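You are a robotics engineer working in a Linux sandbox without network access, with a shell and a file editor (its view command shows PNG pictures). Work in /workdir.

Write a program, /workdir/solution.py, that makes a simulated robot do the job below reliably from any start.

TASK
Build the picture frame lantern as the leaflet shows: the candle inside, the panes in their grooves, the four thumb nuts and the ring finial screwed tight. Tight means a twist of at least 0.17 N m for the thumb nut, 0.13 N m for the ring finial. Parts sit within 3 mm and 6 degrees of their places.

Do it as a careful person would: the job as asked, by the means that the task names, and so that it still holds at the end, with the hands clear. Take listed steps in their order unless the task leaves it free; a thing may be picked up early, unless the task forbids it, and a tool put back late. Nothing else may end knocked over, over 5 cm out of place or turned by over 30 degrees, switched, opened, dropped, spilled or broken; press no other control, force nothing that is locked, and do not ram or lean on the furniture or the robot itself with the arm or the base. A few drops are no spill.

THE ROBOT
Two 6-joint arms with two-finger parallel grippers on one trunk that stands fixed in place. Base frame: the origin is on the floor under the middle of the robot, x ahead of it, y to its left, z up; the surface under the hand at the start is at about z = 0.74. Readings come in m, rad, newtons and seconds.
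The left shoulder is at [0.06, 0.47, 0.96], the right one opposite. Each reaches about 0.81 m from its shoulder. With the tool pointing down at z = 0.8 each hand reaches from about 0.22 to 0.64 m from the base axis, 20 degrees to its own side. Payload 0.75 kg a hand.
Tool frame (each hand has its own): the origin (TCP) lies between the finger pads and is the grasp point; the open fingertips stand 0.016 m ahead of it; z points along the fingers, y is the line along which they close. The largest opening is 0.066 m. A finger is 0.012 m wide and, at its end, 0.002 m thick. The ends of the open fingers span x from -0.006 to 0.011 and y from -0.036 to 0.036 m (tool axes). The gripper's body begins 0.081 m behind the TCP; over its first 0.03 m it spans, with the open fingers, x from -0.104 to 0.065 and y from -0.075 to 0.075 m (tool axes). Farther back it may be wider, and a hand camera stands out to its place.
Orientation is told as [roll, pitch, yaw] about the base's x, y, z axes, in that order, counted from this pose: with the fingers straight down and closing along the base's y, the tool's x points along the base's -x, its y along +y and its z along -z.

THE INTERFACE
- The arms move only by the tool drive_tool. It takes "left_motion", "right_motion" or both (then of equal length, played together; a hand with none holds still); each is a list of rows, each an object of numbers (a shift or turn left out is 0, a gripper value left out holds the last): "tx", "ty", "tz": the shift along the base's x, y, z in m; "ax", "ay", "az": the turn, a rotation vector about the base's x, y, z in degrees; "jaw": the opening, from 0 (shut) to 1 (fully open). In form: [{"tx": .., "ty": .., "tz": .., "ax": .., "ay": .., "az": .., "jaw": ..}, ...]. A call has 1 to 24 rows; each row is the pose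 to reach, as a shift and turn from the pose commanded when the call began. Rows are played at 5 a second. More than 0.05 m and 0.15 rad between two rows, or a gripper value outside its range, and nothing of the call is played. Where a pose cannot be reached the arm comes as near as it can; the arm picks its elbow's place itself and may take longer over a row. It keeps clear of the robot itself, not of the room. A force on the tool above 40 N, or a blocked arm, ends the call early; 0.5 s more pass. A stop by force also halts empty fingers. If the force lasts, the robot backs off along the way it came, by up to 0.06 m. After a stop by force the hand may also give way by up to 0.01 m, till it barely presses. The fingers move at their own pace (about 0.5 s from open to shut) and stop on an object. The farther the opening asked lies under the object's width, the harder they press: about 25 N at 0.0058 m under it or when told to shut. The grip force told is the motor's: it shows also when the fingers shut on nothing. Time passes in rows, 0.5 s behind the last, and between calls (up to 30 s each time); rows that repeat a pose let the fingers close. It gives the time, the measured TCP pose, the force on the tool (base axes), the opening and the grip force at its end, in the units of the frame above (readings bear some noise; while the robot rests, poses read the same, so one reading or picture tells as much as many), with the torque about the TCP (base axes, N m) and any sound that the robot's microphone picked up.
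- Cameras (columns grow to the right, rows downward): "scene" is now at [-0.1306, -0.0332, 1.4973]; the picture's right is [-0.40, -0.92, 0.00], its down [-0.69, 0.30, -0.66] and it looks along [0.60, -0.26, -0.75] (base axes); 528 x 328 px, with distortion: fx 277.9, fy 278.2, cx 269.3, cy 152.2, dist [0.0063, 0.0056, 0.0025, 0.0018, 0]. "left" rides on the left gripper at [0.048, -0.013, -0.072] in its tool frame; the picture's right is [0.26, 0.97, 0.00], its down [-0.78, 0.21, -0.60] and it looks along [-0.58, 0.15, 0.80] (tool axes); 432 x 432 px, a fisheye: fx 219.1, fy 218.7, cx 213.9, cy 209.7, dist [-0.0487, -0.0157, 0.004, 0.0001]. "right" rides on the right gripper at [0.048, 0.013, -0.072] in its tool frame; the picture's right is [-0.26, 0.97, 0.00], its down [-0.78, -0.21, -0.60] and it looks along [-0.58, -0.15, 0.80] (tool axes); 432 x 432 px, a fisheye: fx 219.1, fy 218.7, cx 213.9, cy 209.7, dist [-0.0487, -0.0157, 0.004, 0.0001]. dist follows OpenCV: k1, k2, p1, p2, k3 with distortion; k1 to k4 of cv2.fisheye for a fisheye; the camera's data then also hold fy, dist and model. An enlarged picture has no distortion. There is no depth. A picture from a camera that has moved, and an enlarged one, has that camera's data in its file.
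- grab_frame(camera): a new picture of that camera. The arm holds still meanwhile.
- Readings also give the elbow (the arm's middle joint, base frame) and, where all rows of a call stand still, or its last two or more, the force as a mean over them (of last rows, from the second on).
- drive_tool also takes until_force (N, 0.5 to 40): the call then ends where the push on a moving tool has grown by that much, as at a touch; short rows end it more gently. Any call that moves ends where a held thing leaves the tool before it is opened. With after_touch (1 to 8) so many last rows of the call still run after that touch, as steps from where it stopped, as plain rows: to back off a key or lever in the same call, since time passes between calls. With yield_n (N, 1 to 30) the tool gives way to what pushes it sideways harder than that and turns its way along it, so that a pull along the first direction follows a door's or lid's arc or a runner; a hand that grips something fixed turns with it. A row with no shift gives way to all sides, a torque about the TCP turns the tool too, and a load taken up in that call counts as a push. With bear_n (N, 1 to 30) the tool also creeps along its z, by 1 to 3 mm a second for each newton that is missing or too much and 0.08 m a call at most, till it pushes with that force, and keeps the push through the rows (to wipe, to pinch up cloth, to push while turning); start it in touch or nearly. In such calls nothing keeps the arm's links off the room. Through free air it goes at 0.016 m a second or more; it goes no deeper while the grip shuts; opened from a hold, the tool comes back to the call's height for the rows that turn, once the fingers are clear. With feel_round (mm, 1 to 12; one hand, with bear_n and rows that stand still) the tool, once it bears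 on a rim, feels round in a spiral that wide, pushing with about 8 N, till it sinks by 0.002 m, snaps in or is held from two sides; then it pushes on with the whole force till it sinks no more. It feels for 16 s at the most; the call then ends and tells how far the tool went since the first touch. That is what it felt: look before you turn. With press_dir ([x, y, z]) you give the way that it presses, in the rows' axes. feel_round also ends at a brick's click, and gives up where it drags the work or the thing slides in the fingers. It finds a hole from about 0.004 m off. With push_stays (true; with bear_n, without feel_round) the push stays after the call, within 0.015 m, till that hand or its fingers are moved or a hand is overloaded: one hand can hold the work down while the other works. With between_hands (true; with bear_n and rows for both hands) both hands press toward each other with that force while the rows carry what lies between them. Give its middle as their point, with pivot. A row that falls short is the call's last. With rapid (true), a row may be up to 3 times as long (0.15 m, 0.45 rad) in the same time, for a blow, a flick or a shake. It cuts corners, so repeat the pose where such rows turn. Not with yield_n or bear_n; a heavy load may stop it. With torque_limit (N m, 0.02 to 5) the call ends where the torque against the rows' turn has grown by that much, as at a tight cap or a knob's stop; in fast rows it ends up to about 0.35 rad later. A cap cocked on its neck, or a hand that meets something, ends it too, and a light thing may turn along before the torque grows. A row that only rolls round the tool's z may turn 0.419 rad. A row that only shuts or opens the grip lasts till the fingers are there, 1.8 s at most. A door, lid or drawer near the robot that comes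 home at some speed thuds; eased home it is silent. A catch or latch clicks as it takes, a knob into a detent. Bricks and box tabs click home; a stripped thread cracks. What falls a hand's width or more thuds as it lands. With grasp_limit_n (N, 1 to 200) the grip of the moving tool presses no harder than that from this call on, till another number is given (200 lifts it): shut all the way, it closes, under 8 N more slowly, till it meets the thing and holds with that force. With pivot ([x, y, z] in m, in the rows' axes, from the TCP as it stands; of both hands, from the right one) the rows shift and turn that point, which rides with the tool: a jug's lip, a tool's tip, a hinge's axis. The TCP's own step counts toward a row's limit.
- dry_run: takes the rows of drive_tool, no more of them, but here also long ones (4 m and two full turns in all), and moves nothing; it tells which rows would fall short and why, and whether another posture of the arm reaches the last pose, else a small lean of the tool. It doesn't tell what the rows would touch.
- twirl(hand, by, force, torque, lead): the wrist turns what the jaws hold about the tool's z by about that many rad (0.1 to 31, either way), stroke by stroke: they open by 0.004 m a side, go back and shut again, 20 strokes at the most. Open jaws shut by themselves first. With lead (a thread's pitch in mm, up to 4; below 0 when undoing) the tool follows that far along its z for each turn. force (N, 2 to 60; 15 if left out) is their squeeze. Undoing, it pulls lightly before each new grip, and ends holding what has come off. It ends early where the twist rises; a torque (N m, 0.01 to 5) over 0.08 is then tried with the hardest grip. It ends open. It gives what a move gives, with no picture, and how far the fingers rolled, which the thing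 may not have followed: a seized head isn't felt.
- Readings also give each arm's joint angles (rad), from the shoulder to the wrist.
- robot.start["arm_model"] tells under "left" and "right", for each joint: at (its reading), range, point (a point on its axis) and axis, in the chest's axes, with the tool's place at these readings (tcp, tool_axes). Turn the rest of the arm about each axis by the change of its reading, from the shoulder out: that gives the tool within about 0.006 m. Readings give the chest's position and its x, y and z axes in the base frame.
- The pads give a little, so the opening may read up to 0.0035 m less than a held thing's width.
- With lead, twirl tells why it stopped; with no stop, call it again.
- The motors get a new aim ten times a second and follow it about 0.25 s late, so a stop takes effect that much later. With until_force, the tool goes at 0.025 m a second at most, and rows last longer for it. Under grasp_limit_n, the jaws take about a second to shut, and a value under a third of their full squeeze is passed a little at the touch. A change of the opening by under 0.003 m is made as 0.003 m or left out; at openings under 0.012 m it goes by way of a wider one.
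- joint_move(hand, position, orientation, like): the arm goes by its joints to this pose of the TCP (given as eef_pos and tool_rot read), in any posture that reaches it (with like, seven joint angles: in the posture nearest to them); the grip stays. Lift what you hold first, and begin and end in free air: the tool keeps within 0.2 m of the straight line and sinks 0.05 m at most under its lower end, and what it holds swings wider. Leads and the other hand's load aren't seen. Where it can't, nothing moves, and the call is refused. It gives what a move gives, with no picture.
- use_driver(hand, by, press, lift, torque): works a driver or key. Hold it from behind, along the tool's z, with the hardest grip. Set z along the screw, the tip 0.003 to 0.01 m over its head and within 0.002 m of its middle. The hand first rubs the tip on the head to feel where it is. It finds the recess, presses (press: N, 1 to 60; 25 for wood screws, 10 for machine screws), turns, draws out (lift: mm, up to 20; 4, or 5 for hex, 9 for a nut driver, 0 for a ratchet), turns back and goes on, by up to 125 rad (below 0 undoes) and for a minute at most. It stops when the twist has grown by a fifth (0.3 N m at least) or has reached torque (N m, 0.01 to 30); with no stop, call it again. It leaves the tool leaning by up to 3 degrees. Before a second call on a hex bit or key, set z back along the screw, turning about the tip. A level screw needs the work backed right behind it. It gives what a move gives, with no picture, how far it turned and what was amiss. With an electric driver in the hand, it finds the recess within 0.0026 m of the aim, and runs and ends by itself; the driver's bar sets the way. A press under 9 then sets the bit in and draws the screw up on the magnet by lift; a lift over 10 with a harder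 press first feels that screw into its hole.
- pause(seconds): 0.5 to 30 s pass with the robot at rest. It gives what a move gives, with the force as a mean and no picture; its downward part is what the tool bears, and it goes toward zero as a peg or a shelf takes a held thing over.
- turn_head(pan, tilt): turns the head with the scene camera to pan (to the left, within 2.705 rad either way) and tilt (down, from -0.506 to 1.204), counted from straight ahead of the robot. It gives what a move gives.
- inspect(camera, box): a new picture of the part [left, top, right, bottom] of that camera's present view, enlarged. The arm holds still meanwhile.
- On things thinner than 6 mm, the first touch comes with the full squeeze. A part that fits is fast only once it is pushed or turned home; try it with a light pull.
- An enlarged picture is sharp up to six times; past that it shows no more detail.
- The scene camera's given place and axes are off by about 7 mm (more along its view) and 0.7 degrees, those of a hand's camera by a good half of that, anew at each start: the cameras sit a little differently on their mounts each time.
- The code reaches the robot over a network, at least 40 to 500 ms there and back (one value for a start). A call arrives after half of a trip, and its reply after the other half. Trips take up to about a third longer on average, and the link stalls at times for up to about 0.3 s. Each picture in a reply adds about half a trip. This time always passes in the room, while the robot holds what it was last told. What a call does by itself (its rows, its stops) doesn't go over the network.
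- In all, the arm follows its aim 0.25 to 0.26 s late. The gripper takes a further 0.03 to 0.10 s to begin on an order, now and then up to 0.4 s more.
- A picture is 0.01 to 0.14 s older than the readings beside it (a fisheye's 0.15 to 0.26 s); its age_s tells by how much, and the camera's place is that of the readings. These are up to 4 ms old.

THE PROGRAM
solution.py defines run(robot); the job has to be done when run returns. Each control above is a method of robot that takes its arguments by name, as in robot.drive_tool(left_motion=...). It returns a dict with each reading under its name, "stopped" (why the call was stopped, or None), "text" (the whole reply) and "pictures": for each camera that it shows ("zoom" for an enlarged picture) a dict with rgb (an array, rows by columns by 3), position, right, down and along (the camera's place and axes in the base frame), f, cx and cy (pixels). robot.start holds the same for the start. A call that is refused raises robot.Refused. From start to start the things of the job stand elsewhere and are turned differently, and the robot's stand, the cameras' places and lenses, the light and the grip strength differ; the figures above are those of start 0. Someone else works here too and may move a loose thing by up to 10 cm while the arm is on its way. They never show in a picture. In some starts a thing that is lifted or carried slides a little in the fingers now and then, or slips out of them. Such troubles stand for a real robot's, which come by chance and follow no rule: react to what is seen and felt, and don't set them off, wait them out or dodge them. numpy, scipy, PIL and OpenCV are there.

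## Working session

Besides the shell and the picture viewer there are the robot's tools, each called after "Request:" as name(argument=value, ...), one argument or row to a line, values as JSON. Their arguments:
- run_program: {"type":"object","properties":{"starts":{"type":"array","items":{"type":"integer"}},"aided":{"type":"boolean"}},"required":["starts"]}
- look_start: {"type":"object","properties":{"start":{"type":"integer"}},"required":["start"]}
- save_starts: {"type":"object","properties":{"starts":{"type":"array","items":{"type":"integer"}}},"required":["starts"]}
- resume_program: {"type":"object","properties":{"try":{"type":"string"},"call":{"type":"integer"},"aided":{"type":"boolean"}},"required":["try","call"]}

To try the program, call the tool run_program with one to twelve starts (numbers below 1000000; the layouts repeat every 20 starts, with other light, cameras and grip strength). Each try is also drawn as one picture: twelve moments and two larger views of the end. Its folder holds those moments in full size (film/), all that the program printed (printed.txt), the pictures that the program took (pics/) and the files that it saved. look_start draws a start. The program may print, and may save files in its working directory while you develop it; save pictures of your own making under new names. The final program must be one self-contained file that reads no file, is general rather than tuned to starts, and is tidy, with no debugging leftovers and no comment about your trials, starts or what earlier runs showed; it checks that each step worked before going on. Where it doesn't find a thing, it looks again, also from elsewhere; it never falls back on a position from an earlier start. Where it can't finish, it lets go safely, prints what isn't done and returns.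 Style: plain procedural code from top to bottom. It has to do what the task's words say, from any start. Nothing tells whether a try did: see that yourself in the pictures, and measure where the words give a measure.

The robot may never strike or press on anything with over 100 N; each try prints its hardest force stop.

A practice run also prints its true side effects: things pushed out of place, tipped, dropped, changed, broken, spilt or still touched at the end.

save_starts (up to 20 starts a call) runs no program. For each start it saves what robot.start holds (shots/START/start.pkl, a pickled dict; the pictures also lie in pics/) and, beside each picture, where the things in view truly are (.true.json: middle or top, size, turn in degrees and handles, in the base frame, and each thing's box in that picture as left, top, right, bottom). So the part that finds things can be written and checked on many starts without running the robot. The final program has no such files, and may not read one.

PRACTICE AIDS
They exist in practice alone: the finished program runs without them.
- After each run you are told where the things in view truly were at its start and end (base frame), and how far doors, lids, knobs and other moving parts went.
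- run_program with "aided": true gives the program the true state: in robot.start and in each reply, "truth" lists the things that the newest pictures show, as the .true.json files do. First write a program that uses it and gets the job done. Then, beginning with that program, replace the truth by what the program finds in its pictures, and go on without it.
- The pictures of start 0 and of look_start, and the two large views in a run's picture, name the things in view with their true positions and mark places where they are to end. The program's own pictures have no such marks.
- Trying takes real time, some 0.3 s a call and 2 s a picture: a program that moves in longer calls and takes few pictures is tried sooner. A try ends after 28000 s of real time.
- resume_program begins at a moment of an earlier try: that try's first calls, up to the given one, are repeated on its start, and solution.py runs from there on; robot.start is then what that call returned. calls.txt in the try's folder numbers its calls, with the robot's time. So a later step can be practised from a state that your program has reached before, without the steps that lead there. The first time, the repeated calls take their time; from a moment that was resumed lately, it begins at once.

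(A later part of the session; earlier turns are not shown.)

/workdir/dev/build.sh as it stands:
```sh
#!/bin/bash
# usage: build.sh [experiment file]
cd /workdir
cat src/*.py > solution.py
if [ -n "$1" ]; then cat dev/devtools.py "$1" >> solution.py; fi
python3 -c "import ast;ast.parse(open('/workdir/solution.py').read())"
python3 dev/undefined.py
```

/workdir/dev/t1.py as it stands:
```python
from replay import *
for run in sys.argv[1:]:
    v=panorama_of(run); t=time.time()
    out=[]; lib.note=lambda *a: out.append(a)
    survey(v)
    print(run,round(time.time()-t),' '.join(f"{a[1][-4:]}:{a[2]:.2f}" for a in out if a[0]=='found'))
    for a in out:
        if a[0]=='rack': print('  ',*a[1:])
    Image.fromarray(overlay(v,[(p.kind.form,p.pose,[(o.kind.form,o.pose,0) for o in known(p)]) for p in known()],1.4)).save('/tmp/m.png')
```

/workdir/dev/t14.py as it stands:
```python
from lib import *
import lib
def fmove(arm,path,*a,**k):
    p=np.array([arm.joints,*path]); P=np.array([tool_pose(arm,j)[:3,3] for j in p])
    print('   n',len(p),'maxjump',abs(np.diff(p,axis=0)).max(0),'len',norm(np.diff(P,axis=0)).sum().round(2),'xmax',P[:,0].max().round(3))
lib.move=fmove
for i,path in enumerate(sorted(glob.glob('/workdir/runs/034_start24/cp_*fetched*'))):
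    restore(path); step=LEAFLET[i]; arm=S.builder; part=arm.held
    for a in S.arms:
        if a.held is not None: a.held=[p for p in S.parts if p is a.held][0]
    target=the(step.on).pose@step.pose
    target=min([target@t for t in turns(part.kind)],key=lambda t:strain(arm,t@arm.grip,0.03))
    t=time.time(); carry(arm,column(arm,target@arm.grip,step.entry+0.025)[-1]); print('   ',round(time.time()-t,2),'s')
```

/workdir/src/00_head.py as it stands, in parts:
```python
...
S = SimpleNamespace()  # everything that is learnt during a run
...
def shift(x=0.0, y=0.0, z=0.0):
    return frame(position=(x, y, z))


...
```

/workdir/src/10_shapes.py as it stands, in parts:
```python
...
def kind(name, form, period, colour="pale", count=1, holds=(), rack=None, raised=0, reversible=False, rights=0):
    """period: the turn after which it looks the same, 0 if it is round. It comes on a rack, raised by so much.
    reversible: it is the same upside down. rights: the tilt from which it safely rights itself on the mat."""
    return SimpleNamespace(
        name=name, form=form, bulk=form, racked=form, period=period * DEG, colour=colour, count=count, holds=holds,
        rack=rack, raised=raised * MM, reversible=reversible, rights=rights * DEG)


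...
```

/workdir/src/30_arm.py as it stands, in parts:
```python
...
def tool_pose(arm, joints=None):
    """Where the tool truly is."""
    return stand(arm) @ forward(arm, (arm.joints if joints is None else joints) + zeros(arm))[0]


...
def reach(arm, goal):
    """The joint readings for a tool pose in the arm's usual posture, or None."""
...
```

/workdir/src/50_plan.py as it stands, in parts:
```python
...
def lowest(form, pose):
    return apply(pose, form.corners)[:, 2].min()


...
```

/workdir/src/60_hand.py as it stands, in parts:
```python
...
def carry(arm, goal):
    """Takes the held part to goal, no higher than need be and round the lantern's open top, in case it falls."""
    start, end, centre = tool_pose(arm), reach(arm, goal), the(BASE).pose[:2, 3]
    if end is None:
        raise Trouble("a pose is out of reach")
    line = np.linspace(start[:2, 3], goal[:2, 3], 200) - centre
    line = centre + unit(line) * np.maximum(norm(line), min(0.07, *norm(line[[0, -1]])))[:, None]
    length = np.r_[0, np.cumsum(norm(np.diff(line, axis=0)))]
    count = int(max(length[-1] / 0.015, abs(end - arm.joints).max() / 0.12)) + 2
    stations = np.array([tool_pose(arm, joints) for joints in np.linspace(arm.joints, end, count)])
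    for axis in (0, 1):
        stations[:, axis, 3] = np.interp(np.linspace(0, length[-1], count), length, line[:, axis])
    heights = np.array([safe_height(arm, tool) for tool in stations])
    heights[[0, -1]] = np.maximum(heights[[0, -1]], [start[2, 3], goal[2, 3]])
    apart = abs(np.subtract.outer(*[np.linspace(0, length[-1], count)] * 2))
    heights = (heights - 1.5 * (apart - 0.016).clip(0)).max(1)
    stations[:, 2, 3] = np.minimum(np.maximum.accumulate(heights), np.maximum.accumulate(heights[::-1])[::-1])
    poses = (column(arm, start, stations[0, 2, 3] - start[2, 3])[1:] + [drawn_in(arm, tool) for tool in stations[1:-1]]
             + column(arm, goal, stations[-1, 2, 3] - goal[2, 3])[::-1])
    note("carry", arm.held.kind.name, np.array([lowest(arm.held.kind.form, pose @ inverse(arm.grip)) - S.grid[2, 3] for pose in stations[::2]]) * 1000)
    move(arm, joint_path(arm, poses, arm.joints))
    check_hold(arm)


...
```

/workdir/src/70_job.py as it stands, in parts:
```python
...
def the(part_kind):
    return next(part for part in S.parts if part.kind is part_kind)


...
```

```bash
cd /workdir/dev; python3 - <<'EOF'
s=open('t14.py').read()
s=s.replace("    target=the(step.on)","    arm.joints=reach(arm,shift(z=S.grid[2,3]+part.kind.raised-lowest(part.kind.form,part.pose))@tool_pose(arm))\n    target=the(step.on)")
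open('t14.py','w').write(s)
EOF
python3 t14.py | grep -v " s$" | sed 's/\.[0-9]* / /g'
```

```text
carry candle cup [ 35  35  35  52  97 141 170  170 170 149 ]
   n 29 maxjump [0 0 0 0   0 0.03] len 0 xmax 0.439
carry beaded ring [ 57  99 138 170 170 170 152.16]
   n 23 maxjump [0 0 0 0   0 0.01] len 0 xmax 0.438
carry candle [ 34  34  34  41  85 128 169 169 169 150.42]
   n 28 maxjump [0 0 0 0   0 0.03] len 0 xmax 0.439
carry post [ 87 129 169 169 169 169 169 169 169 170.01]
   n 27 maxjump [0 0 0  0 0 0.03] len 0 xmax 0.508
carry post [ 42  69 111 130 130 169 170  ]
   n 18 maxjump [0 0 0 0   0 0.02] len 0 xmax 0.489
carry post [ 42  42  42  60 104 149 169 169 169 169 169.98]
   n 26 maxjump [0 0 0 0   0 0.05] len 0 xmax 0.389
carry post [ 42   42  42  42  42  42  84 128 169 169.95]
   n 23 maxjump [0 0 0 0   0 0.05] len 0 xmax 0.39
carry pane [ 94 118 142  158 170 170 170  170 170.23]
   n 26 maxjump [0 0 0 0   0 0.11] len 0 xmax 0.521
carry pane [ 51  51  64 107 150 170 170 169 169 170 170.04]
   n 28 maxjump [0 0 0 0   0 0.03] len 0 xmax 0.491
carry pane [ 51  51  51  51  63 107 150 170.03]
   n 22 maxjump [0 0 0 0   0 0.03] len 0 xmax 0.49
carry pane [ 51  51   51  51  51   69 113 154 169 170   170 170.02]
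   n 30 maxjump [0 0 0 0   0 0 ] len 0 xmax 0.49
carry crown plate [ 35  35  48  91  134 169 169 169 169 169 169 169.97]
   n 26 maxjump [0 0 0 0   0 0.03] len 0 xmax 0.44
carry thumb nut [ 53  97 142 162 170 170 170 170 170 169 169  169.71]
   n 29 maxjump [0 0 0 0   0  0.03] len 0 xmax 0.489
carry thumb nut [ 24  24  64  72  88 132 167 167 175.05]
   n 21 maxjump [0 0 0 0   0  0.01] len 0 xmax 0.49
carry thumb nut [ 25  25  25   25  63 104 147  167 167 167 175 175.14]
   n 26 maxjump [0 0 0 0   0 0.05] len 0 xmax 0.393
carry thumb nut [ 24  24  24  24   24  43  86 131   167 175.17]
   n 23 maxjump [0 0 0 0   0 0.06] len 0 xmax 0.387
carry roof [106 149  175 175  175 175 175.69]
   n 22 maxjump [0 0 0 0 0 0.03] len 0 xmax 0.488
carry hood [ 34   77 120 160 176 189 207 223 223.62]
   n 21 maxjump [0 0 0 0   0 0.03] len 0 xmax 0.437
```

```bash
cd /workdir; sed -i 's/heights - 1.5 \* (apart/heights - 2.5 * (apart/' src/60_hand.py; echo > dev/none.py; dev/build.sh dev/none.py; cat dev/lg.sh; cd dev; python3 t1.py 2>&1 | tail -30
```

```text
#!/bin/bash
# short view of a run's log
grep -v "\] look\|\] inch\|\] cal\|\] cell\|\] found" /workdir/runs/$1*/log.txt | sed 's/  */ /g' | cut -c1-${2:-150}
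```

```bash
cd /workdir/dev; cat t1.py replay.py; ls ../runs
```

```text
from replay import *
for run in sys.argv[1:]:
    v=panorama_of(run); t=time.time()
    out=[]; lib.note=lambda *a: out.append(a)
    survey(v)
    print(run,round(time.time()-t),' '.join(f"{a[1][-4:]}:{a[2]:.2f}" for a in out if a[0]=='found'))
    for a in out:
        if a[0]=='rack': print('  ',*a[1:])
    Image.fromarray(overlay(v,[(p.kind.form,p.pose,[(o.kind.form,o.pose,0) for o in known(p)]) for p in known()],1.4)).save('/tmp/m.png')
"""replays the recorded replies of a run to the present code (only valid while the calls are the same)"""
from lib import *
import lib
def shot(*a,**k): pass
def _sag(*a): pass
def checkpoint(*a): pass
def panorama_of(run):
    R=replies(run); heads=[i for i,r in enumerate(R) if r[0]=='turn_head']
    it=iter(R[heads[0]:])
    def command(name,**k):
        r=next(it); assert r[0]==name,(r[0],name); d=dict(r[2]); d['pictures']={c:{**p,'rgb':cv2.imdecode(p['rgb'],1)} for c,p in d['pictures'].items()}; return d
    lib.command=command; S.misprint=np.zeros((2,200))
    return find_mat()
002_start1
003_start0
004_start0
005_start0
005_start1
006_start2
007_start2
008_start2
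008_start3
009_start2
009_start4
010_start0
010_start1
010_start2
010_start3
010_start4
010_start5
010_start6
010_start7
011_start3
012_start1
012_start17
012_start8
013_start1
014_start1
015_start1
016_start1
017_start1
018_start1
019_start1
020_start1
021_start2
021_start3
022_start2
023_start2
024_start2
024_start3
025_start1
025_start2
025_start4
025_start5
026_start4
027_start4
028_start4
029_start4
030_start4
031_start2
031_start4
032_start2
032_start4
033_start4
034_start21
034_start22
034_start24
034_start25
034_start26
034_start27
036_start24
037_start40
037_start41
037_start42
037_start43
037_start44
037_start45
037_start46
037_start47
037_start48
037_start49
037_start50
037_start51
```

```bash
cd /workdir/dev; export OMP_NUM_THREADS=1 OPENBLAS_NUM_THREADS=1; python3 t1.py 037_start40 037_start42 037_start43 037_start44 037_start45 037_start46 > /tmp/a.txt 2>&1 & cd /workdir/dev; python3 t1.py 037_start47 037_start48 037_start49 037_start50 037_start51 037_start41 > /tmp/b.txt 2>&1; wait; cat /tmp/a.txt /tmp/b.txt | awk '/^037/{print; next} {printf "%s %s %.2f;", $1, $2, ($1=="cross")?$2:($1=="pair")?$4:$3} END{print ""}' | cut -c1-400; df -h /workdir | tail -1
```

```text
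037_start40 34 base:0.79 late:0.80 roof:0.73 post:0.78 post:0.79 post:0.75 post:0.79 pane:0.59 pane:0.61 pane:0.56 pane:0.54 ring:0.45 ndle:0.66 hood:0.71  cup:0.60 nial:0.57  nut:0.57  nut:0.56  nut:0.55  nut:0.54
pair of 0.72;pane holder 0.74;pane holder 0.79;pane holder 0.71;pane holder 0.66;cross 0.3897785272812699 0.39;037_start42 35 base:0.81 late:0.86 roof:0.76 post:0.85 post:0.84 post:0.81 post:0.84 pane:0.64 pane:0.66 pane:0.61 pane:0.58 ring:0.48 ndle:0.71 hood:0.72  cup:0.65 nial:0.64  nut:0.60  nut:0.60  nut:0.59  nut:0.56
pair of 0.75;pane holder 0.79;pane holder 0.74;pane holder 0.74;pane holder 0.68;cross 0.4317130644259063 0.43;037_start43 35 base:0.82 late:0.84 roof:0.76 post:0.84 post:0.85 post:0.85 post:0.81 pane:0.64 pane:0.62 pane:0.61 pane:0.58 ring:0.50 ndle:0.70 hood:0.69  cup:0.69 nial:0.63  nut:0.60  nut:0.58  nut:0.58  nut:0.59
pair of 0.75;pane holder 0.76;pane holder 0.75;pane holder 0.72;pane holder 0.72;cross 0.40263841563589625 0.40;037_start44 33 base:0.80 late:0.80 roof:0.74 post:0.79 post:0.80 post:0.77 post:0.74 pane:0.59 pane:0.61 pane:0.57 pane:0.53 ring:0.44 ndle:0.70 hood:0.70  cup:0.65 nial:0.58  nut:0.61  nut:0.59  nut:0.57  nut:0.56
pair of 0.71;pane holder 0.76;pane holder 0.77;pane holder 0.68;pane holder 0.67;cross 0.3780688309142135 0.38;037_start45 34 base:0.81 late:0.84 roof:0.77 post:0.84 post:0.85 post:0.83 post:0.80 pane:0.64 pane:0.64 pane:0.61 pane:0.58 ring:0.46 ndle:0.69 hood:0.71  cup:0.63 nial:0.64  nut:0.62  nut:0.60  nut:0.57  nut:0.57
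pair of 0.74;pane holder 0.79;pane holder 0.78;pane holder 0.75;pane holder 0.68;cross 0.4271633370048976 0.43;037_start46 35 base:0.79 late:0.80 roof:0.74 post:0.78 post:0.80 post:0.79 post:0.75 pane:0.60 pane:0.61 pane:0.56 pane:0.54 ring:0.44 ndle:0.69 hood:0.68  cup:0.59 nial:0.57  nut:0.59  nut:0.57  nut:0.56  nut:0.54
pair of 0.70;pane holder 0.76;pane holder 0.76;pane holder 0.70;pane holder 0.68;cross 0.39266139279583534 0.39;037_start47 34 base:0.82 late:0.87 roof:0.78 post:0.84 post:0.88 post:0.83 post:0.80 pane:0.65 pane:0.69 pane:0.61 pane:0.60 ring:0.50 ndle:0.75 hood:0.72  cup:0.66 nial:0.65  nut:0.61  nut:0.61  nut:0.60  nut:0.60
pair of 0.73;pane holder 0.77;pane holder 0.78;pane holder 0.73;pane holder 0.70;cross 0.4028539504344721 0.40;037_start48 33 base:0.83 late:0.86 roof:0.78 post:0.85 post:0.86 post:0.82 post:0.85 pane:0.65 pane:0.64 pane:0.62 pane:0.60 ring:0.49 ndle:0.71 hood:0.72  cup:0.65 nial:0.65  nut:0.60  nut:0.60  nut:0.60  nut:0.57
pair of 0.73;pane holder 0.77;pane holder 0.74;pane holder 0.75;pane holder 0.72;cross 0.4402166100237515 0.44;037_start49 35 base:0.82 late:0.84 roof:0.75 post:0.83 post:0.84 post:0.81 post:0.78 pane:0.65 pane:0.61 pane:0.59 pane:0.57 ring:0.46 ndle:0.72 hood:0.69  cup:0.64 nial:0.59  nut:0.64  nut:0.63  nut:0.59  nut:0.58
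pair of 0.74;pane holder 0.79;pane holder 0.75;pane holder 0.72;pane holder 0.68;cross 0.3975937433487201 0.40;037_start50 34 base:0.80 late:0.80 roof:0.72 post:0.78 post:0.80 post:0.76 post:0.77 pane:0.60 pane:0.60 pane:0.57 pane:0.56 ring:0.44 ndle:0.69 hood:0.69  cup:0.58 nial:0.57  nut:0.60  nut:0.58  nut:0.56  nut:0.54
pair of 0.71;pane holder 0.76;pane holder 0.74;pane holder 0.70;pane holder 0.67;cross 0.3860212734896348 0.39;037_start51 34 base:0.80 late:0.82 roof:0.75 post:0.82 post:0.82 post:0.82 post:0.78 pane:0.63 pane:0.58 pane:0.57 pane:0.57 ring:0.46 ndle:0.69 hood:0.68  cup:0.63 nial:0.62  nut:0.59  nut:0.59  nut:0.56  nut:0.56
pair of 0.72;pane holder 0.76;pane holder 0.77;pane holder 0.75;pane holder 0.68;cross 0.3904798242431005 0.39;037_start41 34 base:0.80 late:0.83 roof:0.76 post:0.83 post:0.84 post:0.81 post:0.79 pane:0.63 pane:0.62 pane:0.58 pane:0.56 ring:0.46 ndle:0.71 hood:0.70  cup:0.64 nial:0.61  nut:0.59  nut:0.58  nut:0.57  nut:0.55
pair of 0.73;pane holder 0.79;pane holder 0.74;pane holder 0.70;pane holder 0.71;cross 0.3970571385572376 0.40;
/dev/vda        252G   12G   70G  14% /
```

Request:
run_program(
  starts=[52,53,54,55,56,57],
)

```text
start 52: the program ran to its end; ended at 1733 s after 1076 calls; force stops 0; side effects: none; picture: runs/038_start52/film.png
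truly, at the start (base frame, m): candle cup middle [0.353, 0.108, 0.759], turned -90.0 degrees; beaded ring middle [0.383, 0.008, 0.761], turned -90.0 degrees; unlit candle middle [0.353, 0.188, 0.776], turned -90.0 degrees; grooved post middle [0.368, -0.297, 0.804], turned -90.0 degrees; framed pane middle [0.488, -0.316, 0.8], turned 0.0 degrees; grooved post middle [0.368, -0.357, 0.804], turned -90.0 degrees; framed pane middle [0.488, -0.371, 0.8], turned 0.0 degrees; grooved post middle [0.368, -0.417, 0.804], turned -90.0 degrees; framed pane middle [0.488, -0.426, 0.8], turned 0.0 degrees; grooved post middle [0.368, -0.477, 0.804], turned -90.0 degrees; framed pane middle [0.488, -0.481, 0.8], turned 0.0 degrees; lantern crown plate middle [0.478, 0.158, 0.762], turned -90.0 degrees; lantern roof middle [0.498, 0.008, 0.781], turned -90.0 degrees; round hood middle [0.288, 0.008, 0.752], turned -90.0 degrees; thumb nut middle [0.283, -0.297, 0.754], turned -90.0 degrees; thumb nut middle [0.283, -0.357, 0.754], turned -90.0 degrees
truly, at the end (base frame, m): candle cup middle [0.433, -0.166, 0.771], turned -109.0 degrees; beaded ring middle [0.432, -0.167, 0.769], turned -103.0 degrees; unlit candle middle [0.433, -0.166, 0.792], turned -85.0 degrees; grooved post middle [0.485, -0.118, 0.816], turned -92.0 degrees; framed pane middle [0.483, -0.168, 0.818], turned -92.0 degrees; grooved post middle [0.481, -0.218, 0.816], turned -91.0 degrees; framed pane middle [0.435, -0.116, 0.818], turned -2.0 degrees; grooved post middle [0.385, -0.114, 0.816], turned -92.0 degrees; framed pane middle [0.431, -0.217, 0.818], turned -2.0 degrees; grooved post middle [0.382, -0.215, 0.816], turned -92.0 degrees; framed pane middle [0.384, -0.164, 0.818], turned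 -92.0 degrees; lantern crown plate middle [0.433, -0.167, 0.878], turned -92.0 degrees; lantern roof middle [0.433, -0.167, 0.91], turned -93.0 degrees; round hood middle [0.434, -0.166, 0.93], turned -94.0 degrees; thumb nut middle [0.484, -0.118, 0.89], turned 94.0 degrees; thumb nut middle [0.481, -0.218, 0.89], turned 85.0 degrees
Trying again: the post is not in the hand
The lantern is built.

start 53: the program ran to its end; ended at 748 s after 533 calls; force stops 0; side effects: none; picture: runs/038_start53/film.png
truly, at the start (base frame, m): candle cup middle [0.353, 0.108, 0.759], turned -90.0 degrees; beaded ring middle [0.383, 0.008, 0.761], turned -90.0 degrees; unlit candle middle [0.353, 0.188, 0.776], turned -90.0 degrees; grooved post middle [0.368, -0.297, 0.804], turned -90.0 degrees; framed pane middle [0.488, -0.316, 0.8], turned 0.0 degrees; grooved post middle [0.368, -0.357, 0.804], turned -90.0 degrees; framed pane middle [0.488, -0.371, 0.8], turned 0.0 degrees; grooved post middle [0.368, -0.417, 0.804], turned -90.0 degrees; framed pane middle [0.488, -0.426, 0.8], turned 0.0 degrees; grooved post middle [0.368, -0.477, 0.804], turned -90.0 degrees; framed pane middle [0.488, -0.481, 0.8], turned 0.0 degrees; lantern crown plate middle [0.478, 0.158, 0.762], turned -90.0 degrees; lantern roof middle [0.498, 0.008, 0.781], turned -90.0 degrees; round hood middle [0.288, 0.008, 0.752], turned -90.0 degrees; thumb nut middle [0.283, -0.297, 0.754], turned -90.0 degrees; thumb nut middle [0.283, -0.357, 0.754], turned -90.0 degrees
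truly, at the end (base frame, m): candle cup middle [0.438, -0.162, 0.771], turned -105.0 degrees; beaded ring middle [0.437, -0.162, 0.769], turned -100.0 degrees; unlit candle middle [0.438, -0.162, 0.792], turned -89.0 degrees; grooved post middle [0.478, -0.271, 0.756], turned -79.0 degrees; framed pane middle [0.488, -0.319, 0.8], turned 0.0 degrees; grooved post middle [0.368, -0.357, 0.804], turned -90.0 degrees; framed pane middle [0.488, -0.371, 0.8], turned 0.0 degrees; grooved post middle [0.368, -0.417, 0.804], turned -90.0 degrees; framed pane middle [0.488, -0.426, 0.8], turned 0.0 degrees; grooved post middle [0.368, -0.477, 0.804], turned -90.0 degrees; framed pane middle [0.488, -0.481, 0.8], turned 0.0 degrees; lantern crown plate middle [0.478, 0.158, 0.762], turned -90.0 degrees; lantern roof middle [0.498, 0.008, 0.781], turned -90.0 degrees; round hood middle [0.288, 0.008, 0.752], turned -90.0 degrees; thumb nut middle [0.283, -0.297, 0.754], turned -90.0 degrees; thumb nut middle [0.283, -0.357, 0.754], turned -90.0 degrees
Trying again: the post is not in the hand
Trying again: the post cannot be reached
Trying again: the post cannot be reached
Trying again: the post cannot be reached
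Trying again: the post cannot be reached
Trying again: the post cannot be reached
Trying again: the post cannot be reached
Stopped, as the post could not be put in its place. Not done: post, post, post, post, pane, pane, pane, pane, crown plate, thumb nut, thumb nut, thumb nut, thumb nut, roof, hood, ring finial

start 54: the program ran to its end; ended at 512 s after 374 calls; force stops 0; side effects: ln ring is still touched; picture: runs/038_start54/film.png
truly, at the start (base frame, m): candle cup middle [0.353, 0.108, 0.759], turned -90.0 degrees; beaded ring middle [0.383, 0.008, 0.761], turned -90.0 degrees; unlit candle middle [0.353, 0.188, 0.776], turned -90.0 degrees; grooved post middle [0.368, -0.297, 0.804], turned -90.0 degrees; framed pane middle [0.488, -0.316, 0.8], turned 0.0 degrees; grooved post middle [0.368, -0.357, 0.804], turned -90.0 degrees; framed pane middle [0.488, -0.371, 0.8], turned 0.0 degrees; grooved post middle [0.368, -0.417, 0.804], turned -90.0 degrees; framed pane middle [0.488, -0.426, 0.8], turned 0.0 degrees; grooved post middle [0.368, -0.477, 0.804], turned -90.0 degrees; framed pane middle [0.488, -0.481, 0.8], turned 0.0 degrees; lantern crown plate middle [0.478, 0.158, 0.762], turned -90.0 degrees; lantern roof middle [0.498, 0.008, 0.781], turned -90.0 degrees; round hood middle [0.288, 0.008, 0.752], turned -90.0 degrees; thumb nut middle [0.283, -0.297, 0.754], turned -90.0 degrees; thumb nut middle [0.283, -0.357, 0.754], turned -90.0 degrees
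truly, at the end (base frame, m): candle cup middle [0.434, -0.166, 0.772], turned -97.0 degrees; beaded ring middle [0.433, -0.167, 0.775], turned -124.0 degrees; unlit candle middle [0.353, 0.188, 0.776], turned -90.0 degrees; grooved post middle [0.368, -0.297, 0.804], turned -90.0 degrees; framed pane middle [0.488, -0.316, 0.8], turned 0.0 degrees; grooved post middle [0.368, -0.357, 0.804], turned -90.0 degrees; framed pane middle [0.488, -0.371, 0.8], turned 0.0 degrees; grooved post middle [0.368, -0.417, 0.804], turned -90.0 degrees; framed pane middle [0.488, -0.426, 0.8], turned 0.0 degrees; grooved post middle [0.368, -0.477, 0.804], turned -90.0 degrees; framed pane middle [0.488, -0.481, 0.8], turned 0.0 degrees; lantern crown plate middle [0.478, 0.158, 0.762], turned -90.0 degrees; lantern roof middle [0.498, 0.008, 0.781], turned -90.0 degrees; round hood middle [0.288, 0.008, 0.752], turned -90.0 degrees; thumb nut middle [0.283, -0.297, 0.754], turned -90.0 degrees; thumb nut middle [0.283, -0.357, 0.754], turned -90.0 degrees
Trying again: the candle cup is not where it was
Trying again: the beaded ring does not go in
Trying again: there is no room for the beaded ring
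Trying again: there is no room for the beaded ring
Trying again: there is no room for the beaded ring
Trying again: there is no room for the beaded ring
Trying again: there is no room for the beaded ring
Trying again: there is no room for the beaded ring
Stopped, as the beaded ring could not be put in its place. Not done: beaded ring, candle, post, post, post, post, pane, pane, pane, pane, crown plate, thumb nut, thumb nut, thumb nut, thumb nut, roof, hood, ring finial
The right hand is not clear: there is no room for the beaded ring

start 55: the program ran to its end; ended at 2047 s after 1266 calls; force stops 0; side effects: none; picture: runs/038_start55/film.png
truly, at the start (base frame, m): candle cup middle [0.353, 0.108, 0.759], turned -90.0 degrees; beaded ring middle [0.383, 0.008, 0.761], turned -90.0 degrees; unlit candle middle [0.353, 0.188, 0.776], turned -90.0 degrees; grooved post middle [0.368, -0.297, 0.804], turned -90.0 degrees; framed pane middle [0.488, -0.316, 0.8], turned 0.0 degrees; grooved post middle [0.368, -0.357, 0.804], turned -90.0 degrees; framed pane middle [0.488, -0.371, 0.8], turned 0.0 degrees; grooved post middle [0.368, -0.417, 0.804], turned -90.0 degrees; framed pane middle [0.488, -0.426, 0.8], turned 0.0 degrees; grooved post middle [0.368, -0.477, 0.804], turned -90.0 degrees; framed pane middle [0.488, -0.481, 0.8], turned 0.0 degrees; lantern crown plate middle [0.478, 0.158, 0.762], turned -90.0 degrees; lantern roof middle [0.498, 0.008, 0.781], turned -90.0 degrees; round hood middle [0.288, 0.008, 0.752], turned -90.0 degrees; thumb nut middle [0.283, -0.297, 0.754], turned -90.0 degrees; thumb nut middle [0.283, -0.357, 0.754], turned -90.0 degrees
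truly, at the end (base frame, m): candle cup middle [0.438, -0.159, 0.771], turned -91.0 degrees; beaded ring middle [0.438, -0.16, 0.769], turned -101.0 degrees; unlit candle middle [0.439, -0.159, 0.792], turned -91.0 degrees; grooved post middle [0.389, -0.109, 0.816], turned -91.0 degrees; framed pane middle [0.438, -0.11, 0.818], turned -1.0 degrees; grooved post middle [0.489, -0.11, 0.816], turned -91.0 degrees; framed pane middle [0.388, -0.159, 0.818], turned 89.0 degrees; grooved post middle [0.387, -0.209, 0.816], turned -91.0 degrees; framed pane middle [0.488, -0.16, 0.818], turned 89.0 degrees; grooved post middle [0.488, -0.21, 0.816], turned -91.0 degrees; framed pane middle [0.438, -0.209, 0.818], turned 0.0 degrees; lantern crown plate middle [0.438, -0.16, 0.878], turned -91.0 degrees; lantern roof middle [0.438, -0.16, 0.91], turned -92.0 degrees; round hood middle [0.438, -0.16, 0.93], turned -100.0 degrees; thumb nut middle [0.389, -0.109, 0.89], turned 108.0 degrees; thumb nut middle [0.489, -0.11, 0.89], turned 96.0 degrees
Trying again: the thumb nut is not in the hand
Trying again: the thumb nut is not in the hand
Trying again: the thumb nut is not in the hand
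Trying again: the roof is not in the hand
The lantern is built.

start 56: the program ran to its end; ended at 1708 s after 1027 calls; force stops 0; side effects: none; picture: runs/038_start56/film.png
truly, at the start (base frame, m): candle cup middle [0.353, 0.108, 0.759], turned -90.0 degrees; beaded ring middle [0.383, 0.008, 0.761], turned -90.0 degrees; unlit candle middle [0.353, 0.188, 0.776], turned -90.0 degrees; grooved post middle [0.368, -0.297, 0.804], turned -90.0 degrees; framed pane middle [0.488, -0.316, 0.8], turned 0.0 degrees; grooved post middle [0.368, -0.357, 0.804], turned -90.0 degrees; framed pane middle [0.488, -0.371, 0.8], turned 0.0 degrees; grooved post middle [0.368, -0.417, 0.804], turned -90.0 degrees; framed pane middle [0.488, -0.426, 0.8], turned 0.0 degrees; grooved post middle [0.368, -0.477, 0.804], turned -90.0 degrees; framed pane middle [0.488, -0.481, 0.8], turned 0.0 degrees; lantern crown plate middle [0.478, 0.158, 0.762], turned -90.0 degrees; lantern roof middle [0.498, 0.008, 0.781], turned -90.0 degrees; round hood middle [0.288, 0.008, 0.752], turned -90.0 degrees; thumb nut middle [0.283, -0.297, 0.754], turned -90.0 degrees; thumb nut middle [0.283, -0.357, 0.754], turned -90.0 degrees
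truly, at the end (base frame, m): candle cup middle [0.435, -0.169, 0.771], turned -77.0 degrees; beaded ring middle [0.436, -0.168, 0.769], turned -104.0 degrees; unlit candle middle [0.435, -0.169, 0.792], turned -91.0 degrees; grooved post middle [0.388, -0.117, 0.816], turned -92.0 degrees; framed pane middle [0.438, -0.119, 0.818], turned -2.0 degrees; grooved post middle [0.487, -0.121, 0.816], turned -93.0 degrees; framed pane middle [0.386, -0.167, 0.818], turned -93.0 degrees; grooved post middle [0.383, -0.217, 0.816], turned -92.0 degrees; framed pane middle [0.485, -0.171, 0.818], turned -92.0 degrees; grooved post middle [0.484, -0.221, 0.816], turned -92.0 degrees; framed pane middle [0.434, -0.219, 0.818], turned -2.0 degrees; lantern crown plate middle [0.436, -0.169, 0.878], turned -92.0 degrees; lantern roof middle [0.436, -0.169, 0.91], turned -93.0 degrees; round hood middle [0.436, -0.169, 0.93], turned -91.0 degrees; thumb nut middle [0.388, -0.116, 0.89], turned 101.0 degrees; thumb nut middle [0.488, -0.121, 0.89], turned 92.0 degrees
The lantern is built.

start 57: the program ran to its end; ended at 1733 s after 1137 calls; force stops 0; side effects: none; picture: runs/038_start57/film.png
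truly, at the start (base frame, m): candle cup middle [0.353, 0.108, 0.759], turned -90.0 degrees; beaded ring middle [0.383, 0.008, 0.761], turned -90.0 degrees; unlit candle middle [0.353, 0.188, 0.776], turned -90.0 degrees; grooved post middle [0.368, -0.297, 0.804], turned -90.0 degrees; framed pane middle [0.488, -0.316, 0.8], turned 0.0 degrees; grooved post middle [0.368, -0.357, 0.804], turned -90.0 degrees; framed pane middle [0.488, -0.371, 0.8], turned 0.0 degrees; grooved post middle [0.368, -0.417, 0.804], turned -90.0 degrees; framed pane middle [0.488, -0.426, 0.8], turned 0.0 degrees; grooved post middle [0.368, -0.477, 0.804], turned -90.0 degrees; framed pane middle [0.488, -0.481, 0.8], turned 0.0 degrees; lantern crown plate middle [0.478, 0.158, 0.762], turned -90.0 degrees; lantern roof middle [0.498, 0.008, 0.781], turned -90.0 degrees; round hood middle [0.288, 0.008, 0.752], turned -90.0 degrees; thumb nut middle [0.283, -0.297, 0.754], turned -90.0 degrees; thumb nut middle [0.283, -0.357, 0.754], turned -90.0 degrees
truly, at the end (base frame, m): candle cup middle [0.414, -0.165, 0.771], turned -115.0 degrees; beaded ring middle [0.415, -0.164, 0.769], turned -157.0 degrees; unlit candle middle [0.414, -0.165, 0.792], turned -101.0 degrees; grooved post middle [0.473, -0.125, 0.816], turned -101.0 degrees; framed pane middle [0.464, -0.174, 0.818], turned 79.0 degrees; grooved post middle [0.454, -0.223, 0.816], turned -100.0 degrees; framed pane middle [0.424, -0.116, 0.818], turned -11.0 degrees; grooved post middle [0.374, -0.107, 0.816], turned -99.0 degrees; framed pane middle [0.405, -0.215, 0.818], turned -11.0 degrees; grooved post middle [0.356, -0.205, 0.816], turned -101.0 degrees; framed pane middle [0.365, -0.156, 0.818], turned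 79.0 degrees; lantern crown plate middle [0.415, -0.165, 0.878], turned -101.0 degrees; lantern roof middle [0.415, -0.165, 0.91], turned -102.0 degrees; round hood middle [0.415, -0.164, 0.93], turned -86.0 degrees; thumb nut middle [0.473, -0.125, 0.89], turned 94.0 degrees; thumb nut middle [0.454, -0.224, 0.89], turned 83.0 degrees
Trying again: the thumb nut is not in the hand
Trying again: the thumb nut is not in the hand
The lantern is built.
```

```bash
cd /workdir; dev/lg.sh 038_start54 170 | sed -n 1,75p
```

```text
[18 13s] rack pair of bars 0.73 [-0.18 0.1 0. 0.06 0.25 0.6 ]
[18 13s] rack pane holder 0.78 [ 1.23 -1.19 0.01 -0.19 -0.03 1.29]
[18 13s] rack pane holder 0.76 [ 0.85 -1.01 0.01 -0.33 -0.26 1.73]
[18 13s] rack pane holder 0.76 [ 0.49 -0.92 0. -0.29 -0.4 4.72]
[18 13s] rack pane holder 0.68 [-0.17 -0.27 0. -0.37 -0.57 2.49]
[18 13s] rack cross 0.42 [ -0.58 0.01 -0. -0.07 0.18 1345.62]
[66 166s] seat [0.82 0.85] [ 0.22 -0.1 -0.02 -0.08 -0.04 -0.19]
[67 168s] settle 0 [-0.64 1.31 0.39 3.95 -4.73 1.64] [-2.06 -0.03 0.08 1.23 -1.93 -4.06]
[68 170s] settle 1 [-0.54 0.31 -0.48 -3.45 2.26 -7.51] [-0.89 1.4 -1.17 0.36 0.22 1.99]
[69 172s] slide right [-17.01 -14.09 -0. ] [-49.59 -50.29 153.7 ] 5.0
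[71 175s] slid [ 0.62 -0.68 2.52 -8.84 7.17 1.57] [ 3.6 3.6 -3.8] 5.0
[77 180s] seat [0.83 0.82] [ 1.61 1.69 -0.04 0.01 0.06 7.03]
[88 187s] RELAY candle cup left [ 0.27 -0.04 0.74] 0.02 False True False 0.14 0.0
[93 196s] fit candle cup [0. 0.04] [ 0.59 0.52 0. -0.26 0.34 -0. ]
[93 196s] TROUBLE the candle cup is not where it was
[111 211s] check base 0.86 [-0.22 0.21 -0.04 0.42 1.5 0.7 ]
[111 211s] check crown plate 0.86 [ 0.02 0.04 -0.03 -0.1 -0.23 -0.59]
[111 211s] check roof 0.79 [ 0.02 -0.03 -0.02 -0.18 -0.12 -0.15]
[111 211s] check post 0.86 [ 0.02 -0.09 -0.01 -0.57 -0.95 -8.27]
[111 211s] check post 0.87 [ 0.12 -0.11 -0.01 -0.77 -0.5 2.9 ]
[111 211s] check post 0.86 [ 0.09 -0.04 -0.01 -0.64 -0.72 9.37]
[111 211s] check post 0.84 [ 0.08 -0.1 -0.01 -0.74 -1.08 -4.65]
[111 211s] check pane 0.7 [ 0.02 -0.25 0. -2. 1.26 -0.07]
[111 211s] check pane 0.71 [ 0.08 -0.16 0.01 -1.93 0.63 0.57]
[111 211s] check pane 0.73 [ 0.14 -0.22 -0. -2.48 0.29 0.38]
[111 211s] check pane 0.74 [-0.13 -0.12 -0. -2.12 0.19 0.59]
[111 211s] check beaded ring 0.48 [ 0.01 0.01 -0. -0.08 -0.06 0.65]
[111 211s] check candle 0.7 [ 0.03 0.04 -0.02 0.81 -0.3 -0.65]
[111 211s] check hood 0.71 [-0.1 -0.05 -0.01 0.05 0.33 -0.08]
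[111 211s] check ring finial 0.77 [-0.05 -0.05 -0. 0.07 0.34 -1.66]
[111 211s] check thumb nut 0.75 [ 0.05 -0.04 -0. 0. 0.42 -0. ]
[111 211s] check thumb nut 0.72 [-0.03 -0.02 -0.01 -0.02 0.46 0.15]
[111 211s] check thumb nut 0.71 [ 0.07 -0.03 -0. -0.1 0.46 0.2 ]
[111 211s] check thumb nut 0.75 [ 0.08 -0.06 -0. 0.11 0.27 0.16]
[111 211s] check pair of bars 0.74 [-0.05 -0.17 0.01 0.74 0.57 -0.83]
[111 211s] check pane holder 0.78 [-0.08 -0.01 -0. -0.43 0.02 0.72]
[111 211s] check pane holder 0.77 [-0.1 -0.01 0. -0.67 -0.67 -1.33]
[111 211s] check pane holder 0.75 [-0.04 -0.04 0. -0.77 -0.83 -1.24]
[111 211s] check pane holder 0.65 [ 0.03 -0.12 0. -1.08 -1.2 2.38]
[111 211s] check cross 0.42 [ 0.08 -0.05 -0.01 0.09 0.22 -1.07]
[120 233s] HUNT candle cup [357.67 109.4 768.45] 0.65 0.89 0.79 [305.35 165.51 738.04] [ 0. -0.01 1. ]
[134 263s] CONFIRM candle cup [(np.float64(207.53520247823536), np.float64(0.9999863972527502)), (np.float64(98.21199164343136), np.float64(-0.9999755358810241))] [0.65 0
[145 266s] RELAY candle cup left [ 0.27 -0.04 0.74] 0.0 False True False 0.0 0.0
[150 274s] fit candle cup [0.73 0.55] [-0.17 -0.38 0.14 -1.08 -5.42 0. ]
[152 279s] settle 0 [-0.17 -1.26 2. 1.93 -1.09 -2.28] [ 2.05 0.16 -8.5 -1.26 7.86 3.48]
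[153 280s] settle 1 [-0.84 0.65 0.69 -0.38 -0.27 2.27] [ 2.44 -2.34 -5.6 -1.24 7.2 5.21]
[154 282s] closed candle cup 34.7 32.8
[156 282s] fit candle cup [0.71] [-0.25 -0.17 -0.11 1.56 -4.64 -0. ]
[156 282s] grip [ 1.16 0.31 -0.91 1.67 -1.67 0.69]
[156 282s] carry candle cup [27.51 27.52 27.52 27.53 35.46 35.47 35.49 43.41]
[160 287s] in hand candle cup [0.76 0. ] 119 [ 0.14 0.04 -0.15 1.09 -2.91 -1.28]
[162 291s] lower -3.0 [-0.19 -1.93 1.38 -3.17 -2.33 -1.93] [-1.9 3.9 4. ]
[163 296s] wiggle 4.0 [-2.4 5.7 0.6]
[164 298s] lower -3.0 [-1.49 -1.75 1.33 -0.57 -1.31 -3. ] [-1.5 0.4 4.1]
[169 311s] PLAN candle cup 0.0 -0.75 -0.18 0.0
[174 318s] fit candle cup [0.78 0.81] [-0.32 -0.61 -0.24 -4.91 -6.25 0. ]
[175 321s] settle 0 [-1.8 1.75 1.79 2.5 -3.18 6.47] [-0.16 -2.63 1.58 -0.94 -0.35 -0.6 ]
[176 323s] settle 1 [-1.68 -0.72 -0.85 -1.22 2.45 -1.98] [ 0.91 -3.03 4.6 0.33 -1.61 0.86]
[177 325s] settle 2 [ 1.54 2.4 1.13 -1.65 -1. -3.3 ] [ 0.95 0.25 -7.44 -0.98 5.81 3.73]
[178 327s] settle 3 [-0.27 -0.51 -1.36 -1.95 -0.16 3.43] [ 1.25 1.6 -6.63 -1.75 4.68 2.43]
[179 328s] closed candle cup 34.7 33.0
[181 328s] fit candle cup [0.75] [ 0.27 -0.02 -0.03 -6.56 -7.25 0. ]
[181 328s] grip [ 0.14 -0.13 1.17 5.84 -4.54 -6.32]
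[181 328s] carry candle cup [ 70.66 70.68 70.7 137.24 170.78 170.79 170.8 109.25]
[185 335s] in hand candle cup [0.74 0.7 ] 157 [ 0.62 0.01 -3.81 -0.02 -3.86 4.58]
[187 335s] seat [0.84 0.83] [ 0.15 -0.12 -0.02 -0. 0.05 -0.2 ]
[188 338s] settle 0 [ 1.34 -0.26 1.33 5.22 -7.27 0.31] [ 0.08 -2.63 -0.43 -2.03 -3.41 1.18]
[189 340s] settle 1 [-1.04 -0.23 -0.31 -4.75 6.62 2.75] [ 0.55 -0.71 -3.38 -1.8 2.54 -0.07]
[190 342s] dip [ 0.64 0.48 -6.07 -3.86 -5. 6.73] [ 0. -1.2 7.7]
[193 342s] in hand candle cup [0.83 0.38] 97 [-0.1 -0.01 0.13 0.16 1.62 1.81]
[193 342s] PLACED candle cup [ 0.27 0.55 -0.13 -3.96 -3.04 8.59]
[196 347s] PLAN beaded ring 1.18 33.16 -0.2 5.0
[200 352s] fit beaded ring [0.16 0.63] [-0.47 0.23 0.3 2.09 -3.95 5.24]
[200 352s] fit beaded ring [0.61 0.53] [ 0.13 0.2 -0.05 1.9 -0.5 2.75]
[201 355s] settle 0 [ 0.32 0.41 2.46 3.9 -3.29 3.04] [ 0.56 0.05 -2.23 -2.05 -1.43 -1.73]
```

```bash
cd /workdir; dev/lg.sh 038_start53 200 | grep -A22 "PLAN post" | grep -v "\] check" | head -30; dev/lg.sh 038_start53 220 | grep "HUNT\|CONFIRM" | head -4;  for s in 52 55 56 57; do echo == $s; dev/lg.sh 038_start$s 200 | grep "TROUBLE\|TWIST\|HUNT\|CONFIRM\|left the tool"; done
```

```text
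[210 354s] PLAN post 2.34 -0.18 0.32 10.0
[214 358s] fit post [0.71 0.8 ] [-0.2 0.04 0.21 -1.16 -0.82 -3.62]
[215 363s] settle 0 [ 0.19 -0.71 -0.63 -4.05 2.29 -3.37] [-1.71 -1.55 -0.04 -2.61 -1.06 2.73]
[216 364s] closed post 19.1 31.2
[218 364s] fit post [0.64] [ 0.12 -0.21 -0.09 -13.49 -4.06 5.47]
[218 364s] grip [-0.36 -0.99 0.69 16.01 -2.54 -4.28]
[218 364s] carry post [ 42.21 101.02 169.95 169.93 169.92 169.94 169.96 169.97 169.91 170. ]
[219 368s] REPLY drive_tool ["right joints allow a turn about the tool's z of: [2.269, -3.665]", 'heard: thud', 'stopped in row 8 (right hand): the held thing left the tool; the commanded pose is now 
[219 368s] TROUBLE the post is not in the hand
[245 398s] HUNT post [ 409.25 -238.05 777.1 ] 0.6 0.88 0.74 [ 537.57 -258.74 756.79] [-0.98 -0.18 0.01]
[259 425s] CONFIRM post [(np.float64(175.22867382783664), np.float64(0.003339160425033119)), (np.float64(167.76025934772994), np.float64(-0.002905820008002029))] [0.57 0.36 0.63 0.7 0.67] [ 481.13 -269.24 10. ] [-0.98 -0
[296 460s] HUNT post [ 481.13 -269.24 777.1 ] 0.62 0.85 0.76 [ 423.63 -280.04 757.41] [ 0.98 0.18 -0. ]
[310 487s] CONFIRM post [(np.float64(168.103827621651), np.float64(-0.0027701021291116333)), (np.float64(176.37829931899418), np.float64(0.003246379459722922))] [0.57 0.35 0.64 0.71 0.67] [ 481.13 -269.22 10.05] [-0.98 -
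== 52
[287 491s] REPLY drive_tool ["right joints allow a turn about the tool's z of: [2.269, -3.665]", 'heard: thud', 'stopped in row 13 (right hand): the held thing left the tool; the commanded pose is now
[287 491s] TROUBLE the post is not in the hand
[313 524s] HUNT post [ 380.37 -234.46 781.16] 0.76 0.77 0.94 [ 383.93 -264.52 866.92] [ 0. -0. -1.]
[327 550s] CONFIRM post [(np.float64(214.6767584494326), np.float64(-0.9999980521060937)), (np.float64(267.85032914034383), np.float64(0.9999968770643267))] [0.74 0.78 0.75 0.6 0.68] [ 384.46 -264.56 
[628 1006s] TWIST 0.04 [0.04 0.04 0.05 0.07 0.24 0.29] 0.08
[707 1144s] TWIST 0.03 [0.03 0.04 0.04 0.23 0.25 0.28] 0.16
[800 1295s] TWIST 0.03 [0.05 0.05 0.06 0.08 0.25 0.29] 0.08
[884 1443s] TWIST 0.03 [0.03 0.03 0.05 0.23 0.24 0.25] 0.16
[1028 1664s] TWIST 0.03 [0.03 0.03 0.03 0.03 0.04 0.07] 0
[1046 1689s] TWIST 0.03 [0.03 0.03 0.03 0.04 0.04 0.07] 0
[1058 1705s] TWIST 0.03 [0.05 0.08 0.17 0.18 0.21 0.24] 0.24
== 55
[587 940s] TWIST 0.03 [0.04 0.12 0.12 0.16 0.2 0.24] 0.32
[674 1093s] TWIST 0.04 [0.05 0.11 0.12 0.15 0.17 0.28] 0.32
[689 1112s] REPLY drive_tool ["right joints allow a turn about the tool's z of: [4.538, -1.396]", 'stopped in row 1 (right hand): the held thing left the tool; the commanded pose is now the measured o
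[689 1112s] TROUBLE the thumb nut is not in the hand
[715 1149s] HUNT thumb nut [ 487.01 -131.65 774.98] 0.67 0.47 0.65 [ 477.63 -119.93 881. ] [-0.01 0. 1. ]
[726 1174s] CONFIRM thumb nut [(np.float64(77.25125693021715), np.float64(0.9999464911401581)), (np.float64(58.54574790907379), np.float64(-0.9999443421490075))] [0.6 0.58 0.7 0.5 ] [ 478.03 -119.82 1
[748 1207s] REPLY drive_tool ["right joints allow a turn about the tool's z of: [4.538, -1.571]", 'stopped in row 1 (right hand): the held thing left the tool; the commanded pose is now the measured o
[748 1207s] TROUBLE the thumb nut is not in the hand
[774 1245s] HUNT thumb nut [ 488.94 -129.23 774.98] 0.66 0.46 0.63 [ 478.12 -118.37 880.91] [-0.01 -0. 1. ]
[785 1269s] CONFIRM thumb nut [(np.float64(62.35918692465001), np.float64(0.999969238705654)), (np.float64(41.5451933229181), np.float64(-0.9999323884881707))] [0.24 0.7 0.72 0.49] [ 478.4 -118.24 142
[804 1298s] REPLY drive_tool ["right joints allow a turn about the tool's z of: [4.538, -1.396]", 'stopped in row 1 (right hand): the held thing left the tool; the commanded pose is now the measured o
[804 1298s] TROUBLE the thumb nut is not in the hand
[830 1336s] HUNT thumb nut [ 490.1 -127.82 774.98] 0.68 0.44 0.64 [ 478.27 -117.64 880.91] [-0. 0. 1.]
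[841 1361s] CONFIRM thumb nut [(np.float64(85.42580715705553), np.float64(0.9999650196960104)), (np.float64(62.88480605058667), np.float64(-0.9999295969542634))] [0.64 0.7 0.68 0.48] [ 478.62 -117.59 
[869 1400s] TWIST 0.04 [0.21 0.24 0.24 0.24 0.24 0.25] 1.04
[953 1545s] TWIST 0.03 [0.05 0.11 0.16 0.2 0.2 0.27] 0.32
[1033 1683s] TWIST 0.03 [0.07 0.08 0.15 0.21 0.22 0.25] 0.32
[1050 1714s] TROUBLE the roof is not in the hand
[1077 1754s] HUNT roof [491.51 -5.47 774.98] 0.66 0.75 0.81 [452.02 -20.14 744.91] [-0. 0. 1.]
[1089 1783s] CONFIRM roof [(np.float64(349.178629592982), np.float64(0.9999995554312477)), (np.float64(-71.32047298073077), np.float64(-0.9990106362273834))] [0.72 0.72 0.69 0.53] [452.34 -20.1 34.58]
[1232 1999s] TWIST 0.03 [0.05 0.05 0.05 0.05 0.07 0.07] 0
[1248 2021s] TWIST 0.03 [0.04 0.06 0.1 0.18 0.23 0.28] 0.24
== 56
[558 932s] TWIST 0.02 [0.06 0.06 0.07 0.07 0.26 0.27] 0.08
[639 1071s] TWIST 0.02 [0.06 0.07 0.08 0.09 0.1 0.11] 1.04
[652 1088s] TWIST 0.02 [0.05 0.06 0.18 0.19 0.25 0.3 ] 0.24
[738 1238s] TWIST 0.02 [0.04 0.05 0.05 0.08 0.24 0.24] 0.08
[828 1386s] TWIST 0.02 [0.07 0.07 0.09 0.13 0.2 0.3 ] 1.04
[977 1634s] TWIST 0.02 [0.04 0.04 0.05 0.06 0.06 0.07] 0
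[996 1662s] TWIST 0.02 [0.05 0.05 0.05 0.06 0.07 0.07] 0
[1009 1680s] TWIST 0.02 [0.07 0.14 0.14 0.17 0.23 0.24] 0.32
== 57
[509 762s] REPLY drive_tool ["right joints allow a turn about the tool's z of: [2.443, -3.491]", 'stopped in row 5 (right hand): the held thing left the tool; the commanded pose is now the measured on
[509 762s] TROUBLE the thumb nut is not in the hand
[536 796s] HUNT thumb nut [ 311.84 -287.95 765.36] 0.68 1.07 0.83 [ 301.05 -298.55 735.41] [ 0.01 -0.03 1. ]
[550 822s] CONFIRM thumb nut [(np.float64(123.7125069709743), np.float64(0.9999998186396207)), (np.float64(78.99156473732741), np.float64(-0.9999975163256418))] [0.73 0.73 0.71 0.74 0.48] [ 301.54 -29
[615 931s] TWIST 0.05 [0.01 0.01 0.02 0.03 0.24 0.27] 0.08
[693 1060s] TWIST 0.05 [0.05 0.07 0.16 0.18 0.19 0.25] 0.32
[770 1188s] TWIST 0.03 [0.07 0.07 0.18 0.2 0.21 0.27] 0.32
[843 1313s] TWIST 0.03 [0.04 0.05 0.05 0.06 0.07 0.28] 0
[859 1330s] REPLY drive_tool ["right joints allow a turn about the tool's z of: [4.189, -1.745]", 'stopped in row 1 (right hand): the held thing left the tool; the commanded pose is now the measured o
[859 1330s] TROUBLE the thumb nut is not in the hand
[887 1367s] HUNT thumb nut [ 378.3 -224.69 765.36] 0.68 0.35 0.57 [ 368.71 -212.32 871.15] [-0. -0.02 1. ]
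[901 1396s] CONFIRM thumb nut [(np.float64(108.30213451155275), np.float64(0.9999861081875352)), (np.float64(65.82467811573476), np.float64(-0.9999859919121434))] [0.69 0.71 0.59 0.59 0.56] [ 368.95 -
[913 1414s] TWIST 0.03 [0. 0. 0.24 0.25] 0.08
[1083 1659s] TWIST 0.03 [0.05 0.05 0.05 0.05 0.06 0.06] 0
[1104 1688s] TWIST 0.03 [0.03 0.04 0.04 0.04 0.06 0.06] 0
[1120 1709s] TWIST 0.03 [0.06 0.06 0.09 0.15 0.21 0.24] 0.24
```

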